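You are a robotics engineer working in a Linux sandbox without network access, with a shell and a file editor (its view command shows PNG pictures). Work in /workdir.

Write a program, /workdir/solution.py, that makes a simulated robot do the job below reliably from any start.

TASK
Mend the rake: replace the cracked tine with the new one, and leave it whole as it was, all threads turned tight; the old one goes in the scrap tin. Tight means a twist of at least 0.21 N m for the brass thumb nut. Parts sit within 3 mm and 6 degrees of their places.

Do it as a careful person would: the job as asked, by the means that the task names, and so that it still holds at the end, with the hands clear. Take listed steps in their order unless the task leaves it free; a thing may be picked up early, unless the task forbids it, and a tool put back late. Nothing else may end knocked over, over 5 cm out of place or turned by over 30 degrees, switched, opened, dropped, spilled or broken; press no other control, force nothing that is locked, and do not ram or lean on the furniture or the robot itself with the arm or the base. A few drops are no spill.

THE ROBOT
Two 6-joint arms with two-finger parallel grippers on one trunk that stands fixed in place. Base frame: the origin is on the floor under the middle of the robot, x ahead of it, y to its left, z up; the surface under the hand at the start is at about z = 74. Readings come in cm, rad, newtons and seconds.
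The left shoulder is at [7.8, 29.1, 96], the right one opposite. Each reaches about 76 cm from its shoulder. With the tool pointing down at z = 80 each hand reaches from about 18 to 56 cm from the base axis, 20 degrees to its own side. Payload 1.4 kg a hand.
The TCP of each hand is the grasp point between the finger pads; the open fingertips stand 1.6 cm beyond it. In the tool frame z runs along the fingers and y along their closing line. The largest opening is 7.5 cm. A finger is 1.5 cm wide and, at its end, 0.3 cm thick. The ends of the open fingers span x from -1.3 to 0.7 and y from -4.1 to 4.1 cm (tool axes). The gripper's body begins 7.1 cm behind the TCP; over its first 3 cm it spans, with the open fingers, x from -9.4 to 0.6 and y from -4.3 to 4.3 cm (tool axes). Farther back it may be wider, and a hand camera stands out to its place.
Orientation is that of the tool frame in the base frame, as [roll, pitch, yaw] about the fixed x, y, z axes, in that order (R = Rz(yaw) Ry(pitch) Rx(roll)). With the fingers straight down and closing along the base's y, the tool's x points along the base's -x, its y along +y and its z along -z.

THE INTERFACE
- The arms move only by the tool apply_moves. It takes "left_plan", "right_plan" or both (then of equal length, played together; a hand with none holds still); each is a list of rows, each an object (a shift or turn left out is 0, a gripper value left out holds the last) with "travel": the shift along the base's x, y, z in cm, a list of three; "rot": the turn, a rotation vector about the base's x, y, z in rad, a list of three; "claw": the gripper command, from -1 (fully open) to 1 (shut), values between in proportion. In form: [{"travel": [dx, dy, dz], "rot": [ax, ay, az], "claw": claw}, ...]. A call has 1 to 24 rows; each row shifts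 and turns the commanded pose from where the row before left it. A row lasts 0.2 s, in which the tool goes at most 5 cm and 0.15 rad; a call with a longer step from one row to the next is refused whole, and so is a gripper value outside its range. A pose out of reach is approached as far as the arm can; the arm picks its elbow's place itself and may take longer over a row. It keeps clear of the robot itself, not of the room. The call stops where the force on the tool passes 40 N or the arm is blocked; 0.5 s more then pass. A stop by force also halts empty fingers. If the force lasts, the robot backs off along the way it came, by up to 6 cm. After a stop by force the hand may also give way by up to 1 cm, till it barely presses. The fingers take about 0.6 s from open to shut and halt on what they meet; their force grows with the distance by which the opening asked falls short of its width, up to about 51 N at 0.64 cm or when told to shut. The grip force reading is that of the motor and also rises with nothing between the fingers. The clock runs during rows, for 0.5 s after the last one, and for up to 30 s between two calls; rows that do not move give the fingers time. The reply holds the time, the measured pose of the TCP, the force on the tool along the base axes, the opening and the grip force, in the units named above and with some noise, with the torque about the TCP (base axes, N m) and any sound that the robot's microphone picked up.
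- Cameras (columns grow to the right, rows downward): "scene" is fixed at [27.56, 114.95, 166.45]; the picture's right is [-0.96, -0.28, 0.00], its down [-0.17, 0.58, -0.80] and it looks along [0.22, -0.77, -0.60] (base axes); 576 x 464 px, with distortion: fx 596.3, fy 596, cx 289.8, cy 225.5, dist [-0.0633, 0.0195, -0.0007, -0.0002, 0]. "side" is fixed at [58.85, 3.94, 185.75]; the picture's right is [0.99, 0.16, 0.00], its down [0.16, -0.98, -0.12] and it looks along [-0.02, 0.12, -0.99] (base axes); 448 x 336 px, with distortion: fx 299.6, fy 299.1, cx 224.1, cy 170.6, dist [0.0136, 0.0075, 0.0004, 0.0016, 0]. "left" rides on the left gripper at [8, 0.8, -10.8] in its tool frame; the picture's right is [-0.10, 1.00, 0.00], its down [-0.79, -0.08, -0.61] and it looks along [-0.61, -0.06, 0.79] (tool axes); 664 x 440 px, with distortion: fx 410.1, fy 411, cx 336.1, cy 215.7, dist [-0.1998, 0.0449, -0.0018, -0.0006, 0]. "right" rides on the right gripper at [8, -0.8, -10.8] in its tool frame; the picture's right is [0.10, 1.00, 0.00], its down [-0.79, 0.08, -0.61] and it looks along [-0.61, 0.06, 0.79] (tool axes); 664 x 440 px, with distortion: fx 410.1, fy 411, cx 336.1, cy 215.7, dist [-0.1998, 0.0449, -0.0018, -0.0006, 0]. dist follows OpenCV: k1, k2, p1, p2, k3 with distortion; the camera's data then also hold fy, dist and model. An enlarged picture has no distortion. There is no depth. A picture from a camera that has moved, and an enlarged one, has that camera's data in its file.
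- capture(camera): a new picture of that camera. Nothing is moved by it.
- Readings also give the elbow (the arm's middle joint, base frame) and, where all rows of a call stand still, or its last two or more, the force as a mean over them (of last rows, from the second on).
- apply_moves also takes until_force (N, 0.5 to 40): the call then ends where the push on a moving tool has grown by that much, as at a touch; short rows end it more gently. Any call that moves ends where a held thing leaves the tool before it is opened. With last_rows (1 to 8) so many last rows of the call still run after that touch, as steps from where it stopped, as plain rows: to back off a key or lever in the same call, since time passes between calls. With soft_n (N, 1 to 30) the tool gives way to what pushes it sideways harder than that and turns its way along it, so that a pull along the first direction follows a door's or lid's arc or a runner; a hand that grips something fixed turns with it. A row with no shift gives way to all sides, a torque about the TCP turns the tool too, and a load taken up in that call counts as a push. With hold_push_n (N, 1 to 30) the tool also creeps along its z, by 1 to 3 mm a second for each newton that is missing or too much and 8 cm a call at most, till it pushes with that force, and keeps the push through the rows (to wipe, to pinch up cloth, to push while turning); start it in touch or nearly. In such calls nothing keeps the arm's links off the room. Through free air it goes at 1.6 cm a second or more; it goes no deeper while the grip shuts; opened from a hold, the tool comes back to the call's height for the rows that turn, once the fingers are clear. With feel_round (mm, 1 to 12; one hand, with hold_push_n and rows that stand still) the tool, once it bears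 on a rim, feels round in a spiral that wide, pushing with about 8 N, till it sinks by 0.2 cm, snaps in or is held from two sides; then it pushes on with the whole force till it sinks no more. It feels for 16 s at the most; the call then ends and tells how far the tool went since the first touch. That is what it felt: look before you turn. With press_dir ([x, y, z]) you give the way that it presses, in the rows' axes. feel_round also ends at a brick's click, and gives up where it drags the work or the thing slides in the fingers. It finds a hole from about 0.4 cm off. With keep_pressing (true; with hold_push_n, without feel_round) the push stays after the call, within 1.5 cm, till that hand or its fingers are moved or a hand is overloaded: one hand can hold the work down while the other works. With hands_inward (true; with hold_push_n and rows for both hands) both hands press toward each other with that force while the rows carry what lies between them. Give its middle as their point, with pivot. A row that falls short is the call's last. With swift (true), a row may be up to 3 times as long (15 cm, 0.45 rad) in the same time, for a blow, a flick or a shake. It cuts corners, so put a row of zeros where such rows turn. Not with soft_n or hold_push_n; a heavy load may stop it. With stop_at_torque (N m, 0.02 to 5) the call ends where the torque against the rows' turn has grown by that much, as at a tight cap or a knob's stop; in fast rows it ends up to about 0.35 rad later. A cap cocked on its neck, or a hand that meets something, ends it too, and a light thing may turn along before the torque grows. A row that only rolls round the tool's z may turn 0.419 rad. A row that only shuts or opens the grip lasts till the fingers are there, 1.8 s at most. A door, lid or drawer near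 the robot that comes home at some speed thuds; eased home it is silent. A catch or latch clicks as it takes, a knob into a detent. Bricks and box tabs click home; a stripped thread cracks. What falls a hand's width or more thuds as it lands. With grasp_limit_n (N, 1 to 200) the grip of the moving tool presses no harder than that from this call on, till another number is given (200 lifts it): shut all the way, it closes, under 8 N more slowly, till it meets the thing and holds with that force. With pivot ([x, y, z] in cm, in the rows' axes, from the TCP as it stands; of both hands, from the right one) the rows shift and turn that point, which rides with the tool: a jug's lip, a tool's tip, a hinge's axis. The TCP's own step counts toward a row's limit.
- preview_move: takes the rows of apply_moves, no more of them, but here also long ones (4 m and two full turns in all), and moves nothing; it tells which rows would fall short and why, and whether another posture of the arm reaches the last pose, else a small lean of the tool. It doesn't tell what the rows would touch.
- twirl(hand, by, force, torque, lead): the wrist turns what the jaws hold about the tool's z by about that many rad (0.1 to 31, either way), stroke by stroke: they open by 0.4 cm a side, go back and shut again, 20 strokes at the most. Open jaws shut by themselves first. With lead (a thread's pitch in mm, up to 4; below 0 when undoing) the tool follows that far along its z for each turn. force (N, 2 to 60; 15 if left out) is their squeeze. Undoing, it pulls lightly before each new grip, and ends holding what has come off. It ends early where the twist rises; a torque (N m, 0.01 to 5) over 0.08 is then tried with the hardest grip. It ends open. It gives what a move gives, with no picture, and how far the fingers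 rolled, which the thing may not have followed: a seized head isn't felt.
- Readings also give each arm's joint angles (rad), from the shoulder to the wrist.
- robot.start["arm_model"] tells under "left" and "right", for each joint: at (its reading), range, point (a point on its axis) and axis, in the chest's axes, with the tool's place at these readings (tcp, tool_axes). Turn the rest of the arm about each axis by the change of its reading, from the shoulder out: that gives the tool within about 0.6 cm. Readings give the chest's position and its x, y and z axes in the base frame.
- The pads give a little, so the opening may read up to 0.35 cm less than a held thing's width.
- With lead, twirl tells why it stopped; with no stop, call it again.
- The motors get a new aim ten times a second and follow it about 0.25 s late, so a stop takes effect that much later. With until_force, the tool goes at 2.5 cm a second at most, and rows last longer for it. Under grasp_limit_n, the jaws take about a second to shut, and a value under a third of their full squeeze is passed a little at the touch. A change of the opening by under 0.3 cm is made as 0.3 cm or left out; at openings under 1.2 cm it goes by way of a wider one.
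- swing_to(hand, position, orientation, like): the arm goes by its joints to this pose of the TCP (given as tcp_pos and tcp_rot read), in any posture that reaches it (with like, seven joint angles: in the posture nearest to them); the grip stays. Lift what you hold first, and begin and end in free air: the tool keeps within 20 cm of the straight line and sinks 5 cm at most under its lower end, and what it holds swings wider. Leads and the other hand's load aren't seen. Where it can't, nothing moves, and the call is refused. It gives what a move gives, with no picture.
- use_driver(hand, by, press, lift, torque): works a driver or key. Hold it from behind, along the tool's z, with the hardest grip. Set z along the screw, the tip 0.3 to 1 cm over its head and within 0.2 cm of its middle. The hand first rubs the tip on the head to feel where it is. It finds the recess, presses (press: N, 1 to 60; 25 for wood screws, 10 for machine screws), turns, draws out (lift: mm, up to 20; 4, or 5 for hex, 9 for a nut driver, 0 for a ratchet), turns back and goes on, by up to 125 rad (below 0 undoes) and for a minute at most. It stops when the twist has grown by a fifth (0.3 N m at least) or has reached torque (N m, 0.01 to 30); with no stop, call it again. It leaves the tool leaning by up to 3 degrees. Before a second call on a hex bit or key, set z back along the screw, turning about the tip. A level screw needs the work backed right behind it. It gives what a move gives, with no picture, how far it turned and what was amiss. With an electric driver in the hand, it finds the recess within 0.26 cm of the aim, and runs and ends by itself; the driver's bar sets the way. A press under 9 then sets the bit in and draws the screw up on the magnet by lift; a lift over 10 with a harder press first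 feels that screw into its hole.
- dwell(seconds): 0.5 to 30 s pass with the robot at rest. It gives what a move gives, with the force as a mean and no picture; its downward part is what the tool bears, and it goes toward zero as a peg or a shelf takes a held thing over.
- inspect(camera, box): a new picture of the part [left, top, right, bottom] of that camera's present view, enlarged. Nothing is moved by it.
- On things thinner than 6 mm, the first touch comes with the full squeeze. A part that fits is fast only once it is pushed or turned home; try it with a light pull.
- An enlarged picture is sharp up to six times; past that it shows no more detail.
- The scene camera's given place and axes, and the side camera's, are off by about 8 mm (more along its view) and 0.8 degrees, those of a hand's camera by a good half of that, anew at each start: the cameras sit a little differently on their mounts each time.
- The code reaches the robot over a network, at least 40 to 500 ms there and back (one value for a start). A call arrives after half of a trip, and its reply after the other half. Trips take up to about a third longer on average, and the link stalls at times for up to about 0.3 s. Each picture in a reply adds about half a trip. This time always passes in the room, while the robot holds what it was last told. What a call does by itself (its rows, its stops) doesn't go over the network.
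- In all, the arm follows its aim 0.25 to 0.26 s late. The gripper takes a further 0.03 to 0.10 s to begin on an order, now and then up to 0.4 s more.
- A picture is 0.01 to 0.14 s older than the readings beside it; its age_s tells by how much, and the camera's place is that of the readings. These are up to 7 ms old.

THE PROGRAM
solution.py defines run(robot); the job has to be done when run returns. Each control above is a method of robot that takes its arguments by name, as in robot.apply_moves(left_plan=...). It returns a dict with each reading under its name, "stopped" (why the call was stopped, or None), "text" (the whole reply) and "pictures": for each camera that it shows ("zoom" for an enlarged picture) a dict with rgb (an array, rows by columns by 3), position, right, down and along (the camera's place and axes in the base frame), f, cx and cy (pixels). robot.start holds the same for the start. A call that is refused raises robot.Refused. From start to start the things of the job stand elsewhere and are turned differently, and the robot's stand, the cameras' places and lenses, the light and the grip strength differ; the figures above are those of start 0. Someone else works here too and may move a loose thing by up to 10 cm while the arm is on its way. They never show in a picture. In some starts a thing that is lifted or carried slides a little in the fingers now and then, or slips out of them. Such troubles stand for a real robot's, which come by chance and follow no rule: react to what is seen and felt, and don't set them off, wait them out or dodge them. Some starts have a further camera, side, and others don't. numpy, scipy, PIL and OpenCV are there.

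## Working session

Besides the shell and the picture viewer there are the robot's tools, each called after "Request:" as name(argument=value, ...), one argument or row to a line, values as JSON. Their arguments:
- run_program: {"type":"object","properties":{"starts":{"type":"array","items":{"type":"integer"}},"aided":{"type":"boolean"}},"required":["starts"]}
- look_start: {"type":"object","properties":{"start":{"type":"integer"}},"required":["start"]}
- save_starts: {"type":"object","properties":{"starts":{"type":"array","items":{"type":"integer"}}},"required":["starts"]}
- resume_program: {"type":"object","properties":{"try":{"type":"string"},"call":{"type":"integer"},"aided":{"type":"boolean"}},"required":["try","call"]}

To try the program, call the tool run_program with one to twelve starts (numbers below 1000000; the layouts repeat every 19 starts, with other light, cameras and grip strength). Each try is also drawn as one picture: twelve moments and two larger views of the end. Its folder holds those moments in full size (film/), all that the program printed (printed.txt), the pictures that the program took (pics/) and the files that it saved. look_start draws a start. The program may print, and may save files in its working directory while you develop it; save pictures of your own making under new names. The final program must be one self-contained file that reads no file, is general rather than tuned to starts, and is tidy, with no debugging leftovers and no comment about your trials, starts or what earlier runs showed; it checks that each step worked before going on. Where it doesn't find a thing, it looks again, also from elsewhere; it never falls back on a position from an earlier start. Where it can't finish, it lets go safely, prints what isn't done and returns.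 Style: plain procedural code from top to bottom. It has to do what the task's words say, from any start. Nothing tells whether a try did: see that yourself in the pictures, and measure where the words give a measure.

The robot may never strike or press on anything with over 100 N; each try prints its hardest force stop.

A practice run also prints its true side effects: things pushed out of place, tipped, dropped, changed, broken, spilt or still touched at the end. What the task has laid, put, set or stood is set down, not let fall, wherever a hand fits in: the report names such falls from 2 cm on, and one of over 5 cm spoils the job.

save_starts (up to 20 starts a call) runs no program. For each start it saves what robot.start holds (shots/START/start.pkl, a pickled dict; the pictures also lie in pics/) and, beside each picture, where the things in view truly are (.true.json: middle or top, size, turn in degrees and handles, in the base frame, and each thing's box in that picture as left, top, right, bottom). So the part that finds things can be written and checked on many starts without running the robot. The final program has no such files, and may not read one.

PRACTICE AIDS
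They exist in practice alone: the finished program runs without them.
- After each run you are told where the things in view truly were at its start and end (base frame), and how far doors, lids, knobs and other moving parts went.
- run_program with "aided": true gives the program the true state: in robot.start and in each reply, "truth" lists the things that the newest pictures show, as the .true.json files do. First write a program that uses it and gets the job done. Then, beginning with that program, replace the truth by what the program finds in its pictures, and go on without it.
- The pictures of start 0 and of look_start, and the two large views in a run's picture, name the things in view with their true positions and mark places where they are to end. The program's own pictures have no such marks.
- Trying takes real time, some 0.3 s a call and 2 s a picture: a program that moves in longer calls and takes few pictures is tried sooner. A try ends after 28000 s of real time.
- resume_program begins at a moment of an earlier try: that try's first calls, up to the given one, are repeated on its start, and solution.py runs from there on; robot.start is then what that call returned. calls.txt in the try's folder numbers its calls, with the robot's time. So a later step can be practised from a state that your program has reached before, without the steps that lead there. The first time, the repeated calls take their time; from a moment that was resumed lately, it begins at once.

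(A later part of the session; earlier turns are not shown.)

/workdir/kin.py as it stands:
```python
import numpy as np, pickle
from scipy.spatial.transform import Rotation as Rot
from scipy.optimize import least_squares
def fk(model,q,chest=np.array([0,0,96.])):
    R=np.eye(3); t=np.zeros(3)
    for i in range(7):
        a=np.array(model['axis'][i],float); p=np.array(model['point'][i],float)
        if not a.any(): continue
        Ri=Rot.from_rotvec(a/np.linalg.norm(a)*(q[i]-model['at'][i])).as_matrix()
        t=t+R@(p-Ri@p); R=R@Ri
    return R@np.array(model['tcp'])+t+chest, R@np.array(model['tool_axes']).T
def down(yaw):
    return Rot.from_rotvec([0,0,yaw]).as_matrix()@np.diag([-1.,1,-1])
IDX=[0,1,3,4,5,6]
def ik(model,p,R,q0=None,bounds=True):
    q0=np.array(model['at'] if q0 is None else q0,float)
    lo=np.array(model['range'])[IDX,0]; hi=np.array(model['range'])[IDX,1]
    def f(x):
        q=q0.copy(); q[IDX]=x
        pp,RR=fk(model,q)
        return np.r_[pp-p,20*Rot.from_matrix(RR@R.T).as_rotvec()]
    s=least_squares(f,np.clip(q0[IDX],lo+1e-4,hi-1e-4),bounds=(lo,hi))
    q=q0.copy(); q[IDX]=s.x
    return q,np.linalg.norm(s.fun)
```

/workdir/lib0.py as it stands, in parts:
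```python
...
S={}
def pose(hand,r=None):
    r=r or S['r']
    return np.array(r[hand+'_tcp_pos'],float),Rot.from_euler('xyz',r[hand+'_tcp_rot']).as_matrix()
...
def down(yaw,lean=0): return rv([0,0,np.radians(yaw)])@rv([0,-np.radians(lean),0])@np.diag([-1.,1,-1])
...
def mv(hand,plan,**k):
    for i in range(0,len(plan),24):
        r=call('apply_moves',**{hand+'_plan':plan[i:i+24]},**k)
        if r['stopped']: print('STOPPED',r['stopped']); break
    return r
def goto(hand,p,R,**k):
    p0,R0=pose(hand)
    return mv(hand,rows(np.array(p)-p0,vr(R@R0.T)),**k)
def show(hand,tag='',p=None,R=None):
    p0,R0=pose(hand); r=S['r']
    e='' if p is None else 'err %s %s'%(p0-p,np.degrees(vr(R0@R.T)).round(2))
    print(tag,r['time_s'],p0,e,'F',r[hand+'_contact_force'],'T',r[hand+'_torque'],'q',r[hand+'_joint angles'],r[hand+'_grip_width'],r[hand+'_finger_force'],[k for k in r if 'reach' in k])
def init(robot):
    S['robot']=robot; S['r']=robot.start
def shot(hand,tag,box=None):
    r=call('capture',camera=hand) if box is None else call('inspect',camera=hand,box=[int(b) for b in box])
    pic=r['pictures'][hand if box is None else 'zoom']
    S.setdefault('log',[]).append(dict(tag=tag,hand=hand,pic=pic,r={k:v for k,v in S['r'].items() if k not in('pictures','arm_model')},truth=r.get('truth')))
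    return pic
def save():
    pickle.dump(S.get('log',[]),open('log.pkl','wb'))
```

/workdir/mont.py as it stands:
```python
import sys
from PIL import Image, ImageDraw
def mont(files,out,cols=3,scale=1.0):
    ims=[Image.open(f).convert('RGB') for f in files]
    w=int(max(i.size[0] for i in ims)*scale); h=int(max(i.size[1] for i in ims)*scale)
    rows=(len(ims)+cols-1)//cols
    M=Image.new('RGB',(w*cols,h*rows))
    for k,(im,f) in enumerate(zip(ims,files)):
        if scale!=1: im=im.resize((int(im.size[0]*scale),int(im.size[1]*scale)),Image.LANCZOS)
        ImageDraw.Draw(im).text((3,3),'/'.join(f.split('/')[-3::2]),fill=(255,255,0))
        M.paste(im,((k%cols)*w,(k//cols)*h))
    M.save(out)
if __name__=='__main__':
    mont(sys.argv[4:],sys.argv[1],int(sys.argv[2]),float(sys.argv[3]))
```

View /workdir/v/a.png

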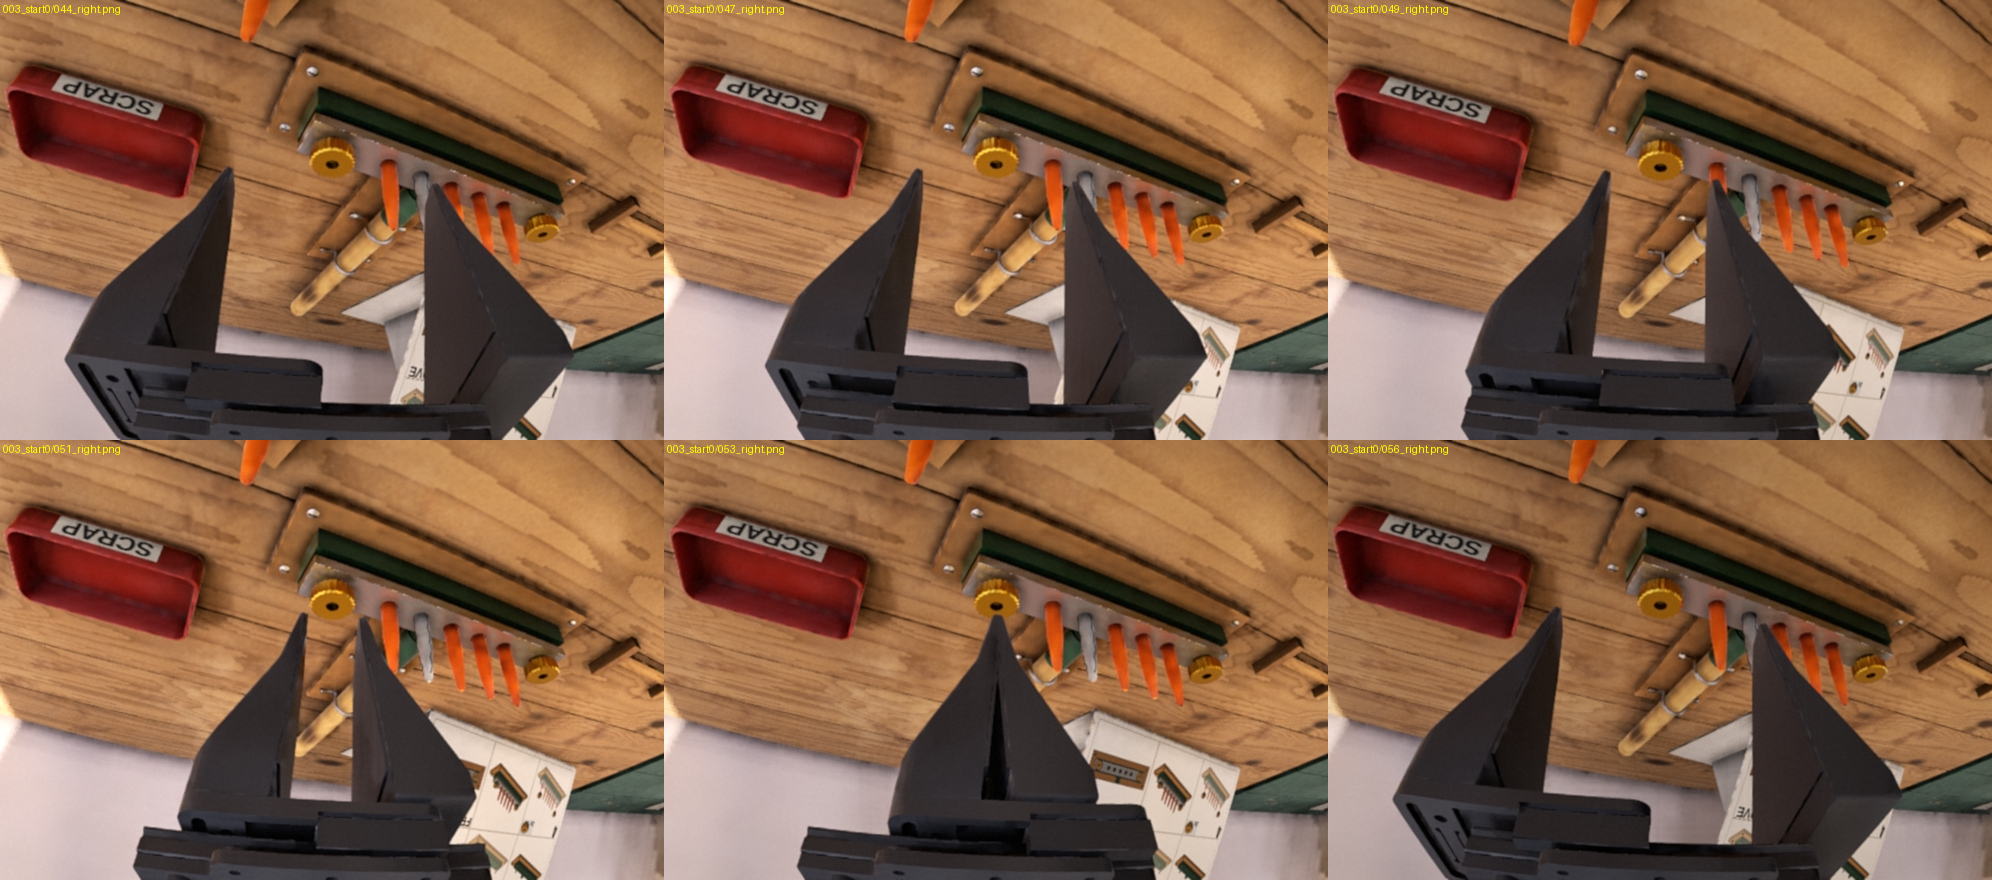

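```bash
cd /workdir; cat >> lib0.py <<'EOF'
import cv2, sys
LOG=open('log.txt','w')
_print=print
def print(*a): _print(*a,file=LOG); LOG.flush()
CAMP={'left':[8,0.8,-10.8],'right':[8,-0.8,-10.8]}
def campose(hand):
    p,R=pose(hand); pic=S['robot'].start['pictures'][hand]; p0,R0=pose(hand,S['robot'].start)
    A=R0.T@np.array([pic['right'],pic['down'],pic['along']]).T
    return p+R@np.array(CAMP[hand]),R@A
def proj(hand,X):
    c,A=campose(hand); pic=S['robot'].start['pictures'][hand]
    K=np.array([[pic['f'],0,pic['cx']],[0,pic['fy'],pic['cy']],[0,0,1]])
    Y=(np.atleast_2d(X)-c)@A
    return cv2.projectPoints(Y,np.zeros(3),np.zeros(3),K,np.array(pic['dist'],float))[0][:,0]
def zoom(hand,X,z,tag=''):
    u=proj(hand,X)[0]; w,h=664/z/2,440/z/2
    u=np.clip(u,[w,h],[664-w,440-h])
    return shot(hand,tag,[u[0]-w,u[1]-h,u[0]+w,u[1]+h])
def aim(hand,c,X,roll=0):
    """tool pose that puts the camera at c, looking at X"""
    c=np.array(c,float); d=np.array(X)-c
    yaw=np.degrees(np.arctan2(d[1],d[0])); el=np.degrees(np.arctan2(np.hypot(d[0],d[1]),-d[2]))
    R=down(yaw,el-30)
    return c-R@np.array(CAMP[hand]),R
EOF
cat > exp.py <<'EOF'
def run(robot):
    init(robot)
    h='right'
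    mv('left',[{'claw':1}]); 
    mv(h,[{'claw':-1}])
    goto('left',[30,25,95],down(0,0))
    for c,X,zs in [([30,-5,86],[49.5,-2,79],[([49.5,-5,79],4),([49.5,2,81],3)]),
                   ([36,-7,98],[49.5,-2,78],[([49.5,-5,78],2.5),([49.5,2,80],3)]),
                   ([42,-22,95],[49.5,-3,78],[([49.5,-5,78],2.5),([49.5,5,79],2)]),
                   ]:
        p,R=aim(h,c,X)
        p0,R0=pose(h); goto(h,[p0[0],p0[1],95],R0); goto(h,[p[0],p[1],max(p[2],93)],R); goto(h,p,R); show(h,'v',p,R)
        shot(h,'full')
        for Y,z in zs: zoom(h,Y,z)
    p0,R0=pose(h); goto(h,[p0[0],p0[1],95],R0)
    goto(h,[32,-12,92],down(90,45)); show(h)
    for yaw in (0,-90):
      goto('left',[30,8,92],down(yaw,0)); show('left')
      shot(h,'finger'); zoom(h,pose('left')[0]+[0,0,2],2,'finger')
      mv('left',[{'claw':0.2}])
      zoom(h,pose('left')[0]+[0,0,1],4,'finger')
    for b in ([165,150,240,206],[165,195,240,251],[150,150,300,262]):
        shot('side','side',b)
    save()
EOF
cat lib0.py exp.py > solution.py
```

```text
(no output)
```

Request:
run_program(
  starts=[8],
  aided=true,
)

```text
start 8: the program ran to its end; ended at 35 s after 36 calls; force stops 0; side effects: none; picture: runs/004_start8/film.png
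truly, at the start (base frame, cm): tine middle [49.5, 10.6, 79.8], turned -90.0 degrees; tine middle [49.5, 7.8, 79.8], turned -90.0 degrees; tine middle [49.5, 5.0, 79.8], turned -90.0 degrees; tine middle [31.2, -12.3, 78.8], turned -65.0 degrees; tine middle [49.5, -0.6, 79.8], turned -90.0 degrees; keeper bar middle [49.5, 5.0, 77.9], turned -90.0 degrees; brass thumb nut middle [49.5, 15.0, 79.1], turned -90.0 degrees; brass thumb nut middle [49.5, -5.0, 79.1], turned -90.0 degrees; cracked tine middle [49.5, 2.2, 79.8], turned -90.0 degrees; rake scrap top [58.5, -21.0, 74.4], turned -90.0 degrees; tine block middle [34.4, -19.1, 75.0], turned -65.0 degrees; bar rest middle [48.5, 35.0, 74.7], turned -90.0 degrees; scrap tin middle [58.5, -21.0, 75.5], turned -90.0 degrees
truly, at the end (base frame, cm): tine middle [49.5, 10.6, 79.8], turned -90.0 degrees; tine middle [49.5, 7.8, 79.8], turned -90.0 degrees; tine middle [49.5, 5.0, 79.8], turned -90.0 degrees; tine middle [31.2, -12.3, 78.8], turned -65.0 degrees; tine middle [49.5, -0.6, 79.8], turned -90.0 degrees; keeper bar middle [49.5, 5.0, 77.9], turned -90.0 degrees; brass thumb nut middle [49.5, 15.0, 79.1], turned -90.0 degrees; brass thumb nut middle [49.5, -5.0, 79.1], turned -90.0 degrees; cracked tine middle [49.5, 2.2, 79.8], turned -90.0 degrees; rake scrap top [58.5, -21.0, 74.4], turned -90.0 degrees; tine block middle [34.4, -19.1, 75.0], turned -65.0 degrees; scrap tin middle [58.5, -21.0, 75.5], turned -90.0 degrees; bar rest middle [48.5, 35.0, 74.7], turned -90.0 degrees
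```

```bash
cd /workdir; d=$(ls -d runs/* | tail -1); cat $d/log.txt; python3 mont.py v/a.png 3 1 $(ls $d/pics/*.png | tail -n +5 | head -9); python3 mont.py v/b.png 3 1 $(ls $d/pics/*.png | tail -n +14)
```

```text
v 9.6 [42.94 -2.23 82.97] err [ 0.118 -0.012 -0.005] [ 0.12 -0.31 -0.  ] F [0.3, 0.1, 2.8] T [-0.05, 0.11, -0.05] q [0.733, 0.508, 0.0, 1.92, 0.087, 1.937, 0.463] 7.5 0.1 []
v 15.6 [43.75 -3.43 87.74] err [-0.451 -0.32  -0.315] [-1.32  2.16 -0.16] F [9.0, 7.7, 0.8] T [-0.03, 0.04, -0.02] q [0.599, 0.979, 0.0, 0.782, 1.326, 1.593, 0.246] 7.5 0.1 []
v 20.9 [ 45.49 -11.24  88.09] err [0.107 0.01  0.457] [-0.05 -0.59  0.12] F [-1.1, -1.0, 0.4] T [-0.03, 0.06, 0.01] q [0.419, 0.557, 0.0, 1.497, 0.822, 1.33, -0.747] 7.5 0.1 []
 24.9 [ 32.23 -11.87  92.42]  F [3.7, 1.4, 1.1] T [-0.08, 0.06, -0.08] q [0.344, -0.021, 0.0, 2.162, 0.663, 0.84, -1.091] 7.5 0.1 []
 27.0 [30.04  8.17 92.01]  F [-5.7, 3.6, -1.1] T [-0.05, 0.04, 0.01] q [0.653, 0.353, 0.0, 1.649, 1.141, 1.566, 0.656] 0.0 44.5 []
 32.2 [30.13  8.02 91.81]  F [2.7, -2.1, 1.1] T [0.02, 0.06, 0.06] q [0.829, 0.351, 0.0, 1.658, 1.133, 1.573, -0.733] 3.01 0.1 []
```

View /workdir/v/a.png

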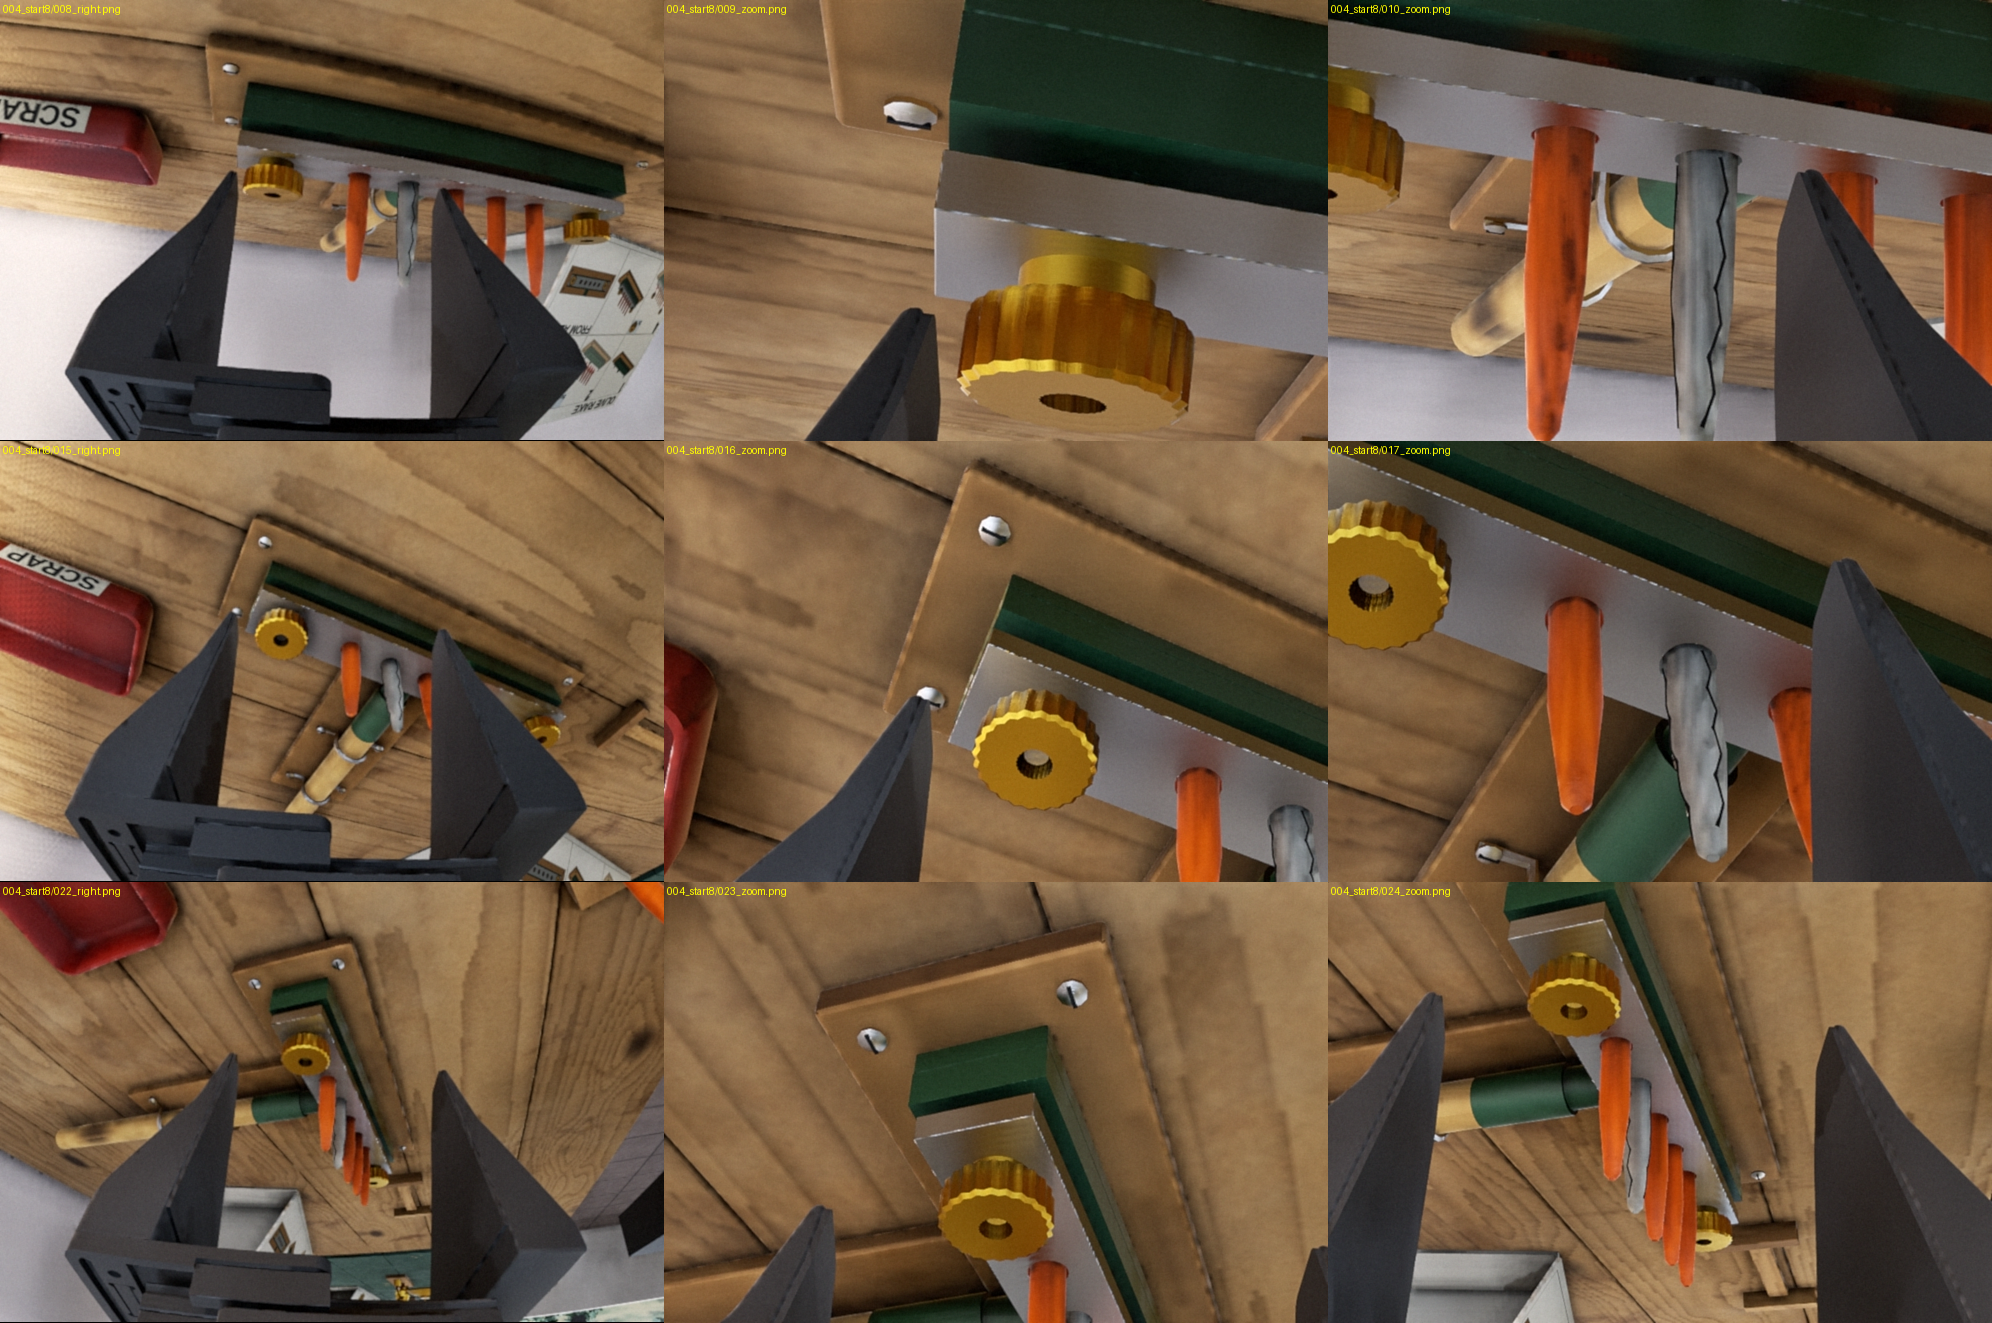

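View /workdir/v/b.png

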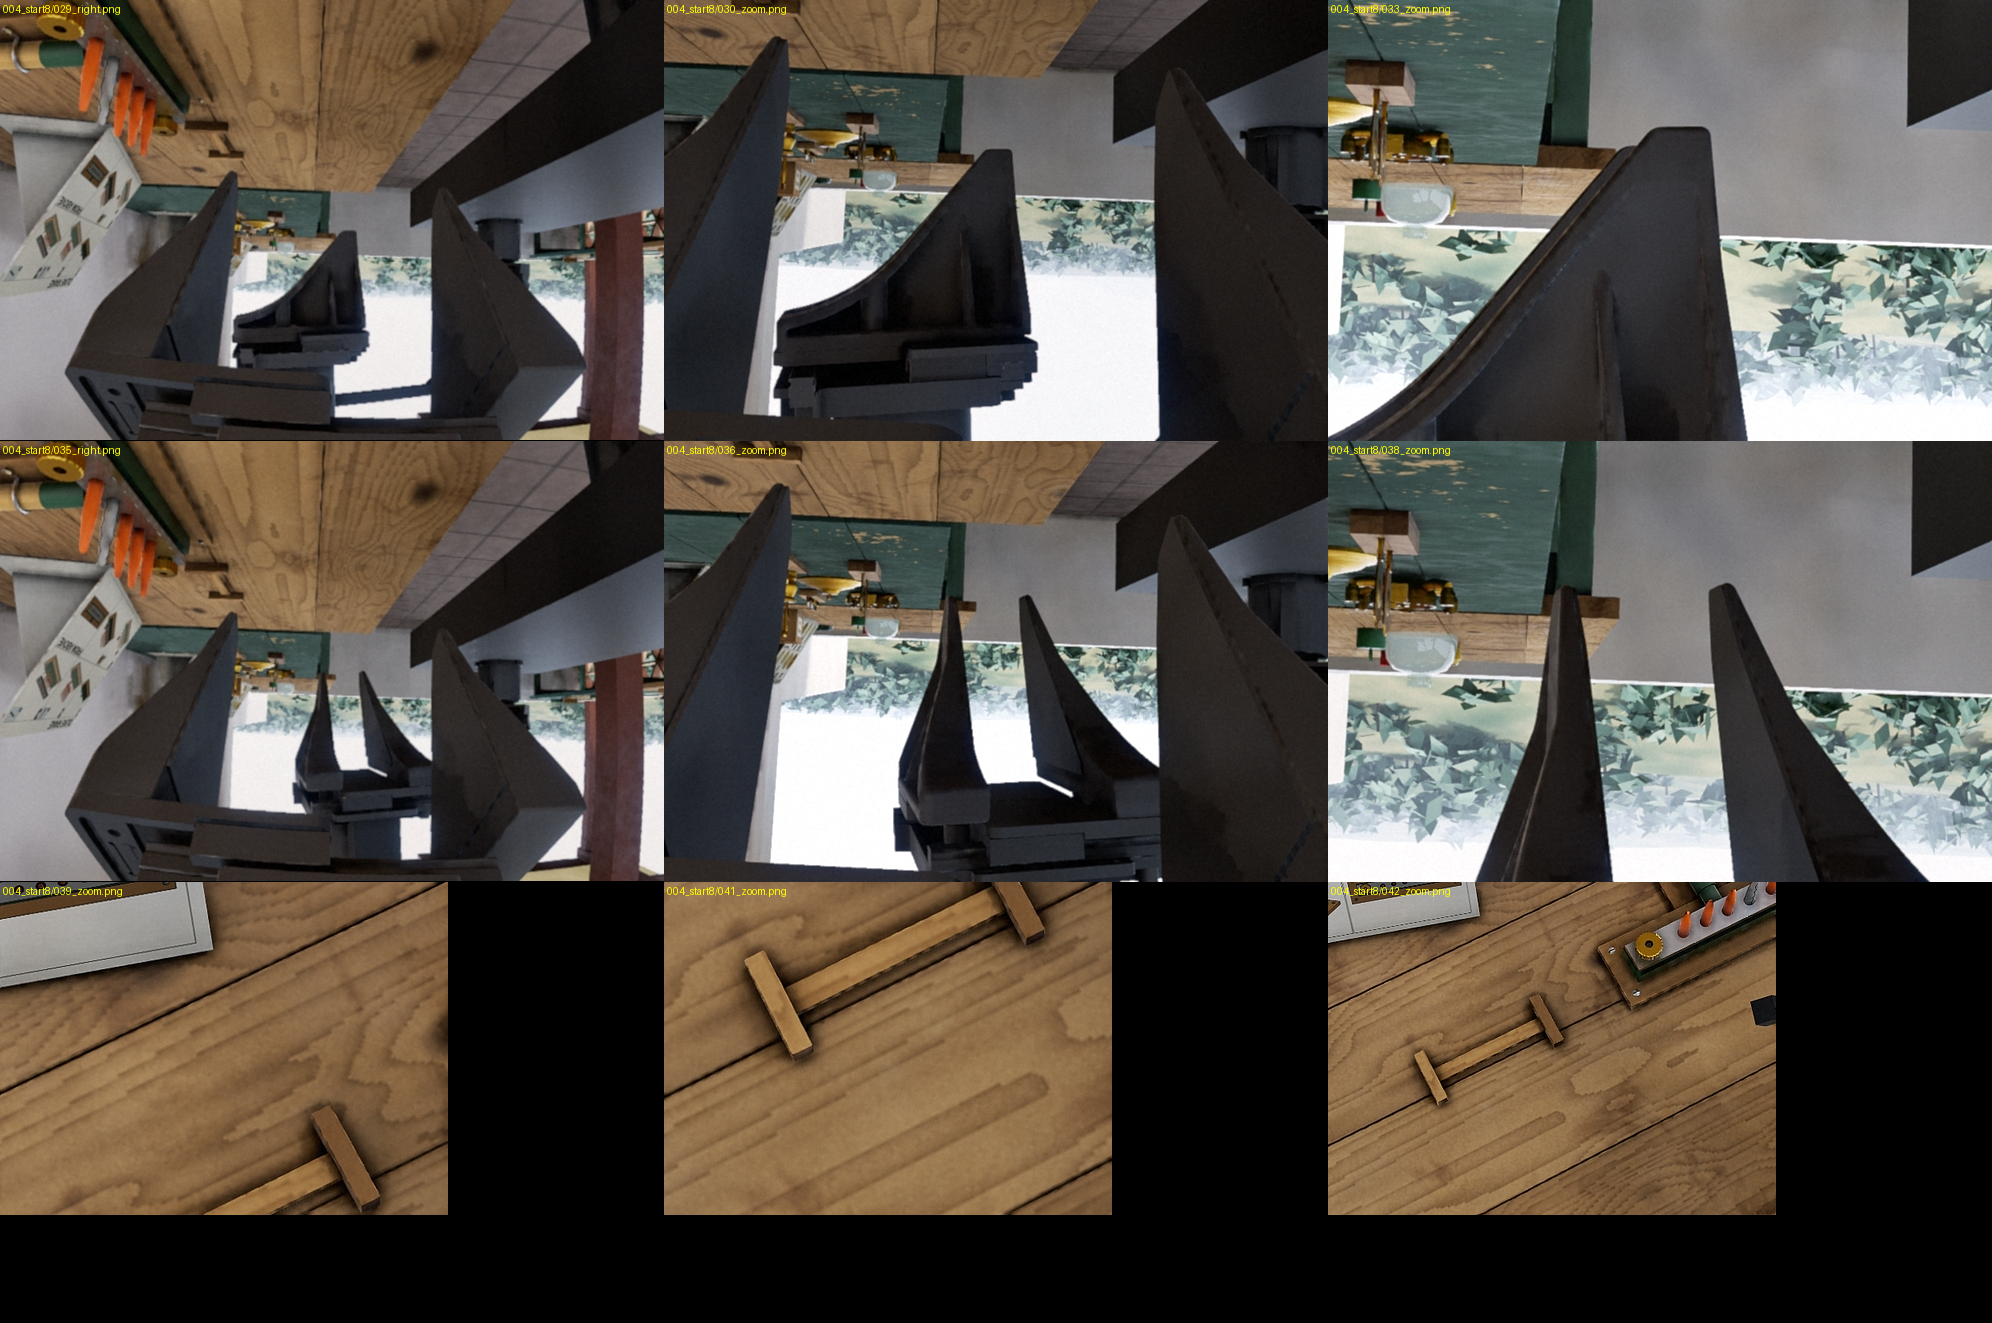

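```bash
cd /workdir
python3 - <<'EOF'
import pickle,numpy as np,cv2
L=pickle.load(open('runs/004_start8/log.pkl','rb'))
full=L[3]['pic']; z=L[4]['pic']
K=np.array([[full['f'],0,full['cx']],[0,full['fy'],full['cy']],[0,0,1]])
print({k:v for k,v in z.items() if k!='rgb'},z['rgb'].shape)
for fi,zi in ((0,1),(0,2),(3,4),(3,5),(6,7),(6,8)):
    full=L[fi]['pic']; z=L[zi]['pic']
    Kz=np.array([[z['f'],0,z['cx']],[0,z['f'],z['cy']],[0,0,1]])
    h,w=z['rgb'].shape[:2]
    m=cv2.initUndistortRectifyMap(K,full['dist'],None,Kz,(w,h),cv2.CV_32FC1)
    a=cv2.remap(full['rgb'],*m,cv2.INTER_CUBIC)
    g=lambda i:cv2.GaussianBlur(cv2.cvtColor(i,cv2.COLOR_RGB2GRAY).astype(np.float32),(0,0),2)
    W=np.eye(2,3,dtype=np.float32)
    cc,W=cv2.findTransformECC(g(z['rgb']),g(a),W,cv2.MOTION_AFFINE)
    print(round(z['f']/full['f'],2),cc,W[:,:2].ravel().round(4),(W@[w/2,h/2,1]-[w/2,h/2]).round(2))
# colour channels
out=[]
for s in (0,3,5,8,11,14):
    im=pickle.load(open(f'shots/{s}/start.pkl','rb'))['pictures']['right']['rgb'][100:340,160:600].astype(np.float32)
    l=np.log(im+12)
    a=l[...,0]-l[...,1]; b=l[...,1]-l[...,2]
    out.append(np.hstack([im,np.repeat((128+a*120)[...,None],3,2),np.repeat((80+b*100)[...,None],3,2)]))
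cv2.imwrite('v/a.png',np.clip(np.vstack(out),0,255).astype(np.uint8)[...,::-1])
EOF
```

```text
{'position': array([35.85, -7.03, 98.03]), 'right': array([-0.4352,  0.9002, -0.0146]), 'down': array([0.6757, 0.3372, 0.6556]), 'along': array([ 0.5951,  0.2753, -0.7551]), 'f': 958.9, 'cx': 499.7, 'cy': 360.8, 'age_s': 0.027} (441, 664, 3)
3.81 0.968662296287083 [ 1.0034  0.0035 -0.0023  1.0028] [-2.07 -2.02]
2.88 0.9742699974170349 [ 1.0029e+00 -5.0000e-04 -5.0000e-04  1.0066e+00] [-1.28 -0.82]
2.34 0.9512497139039473 [ 1.0035 -0.0031 -0.0045  1.0038] [-0.18 -1.5 ]
2.89 0.9374609340269708 [ 1.004  -0.0089 -0.0021  1.0027] [ 0.12 -1.49]
2.35 0.9580365041087762 [ 1.0022e+00  2.0000e-04 -1.8000e-03  1.0025e+00] [-0.51 -1.43]
1.89 0.977756999392525 [ 9.999e-01 -5.000e-04  4.000e-04  9.998e-01] [-0.42 -0.73]
```

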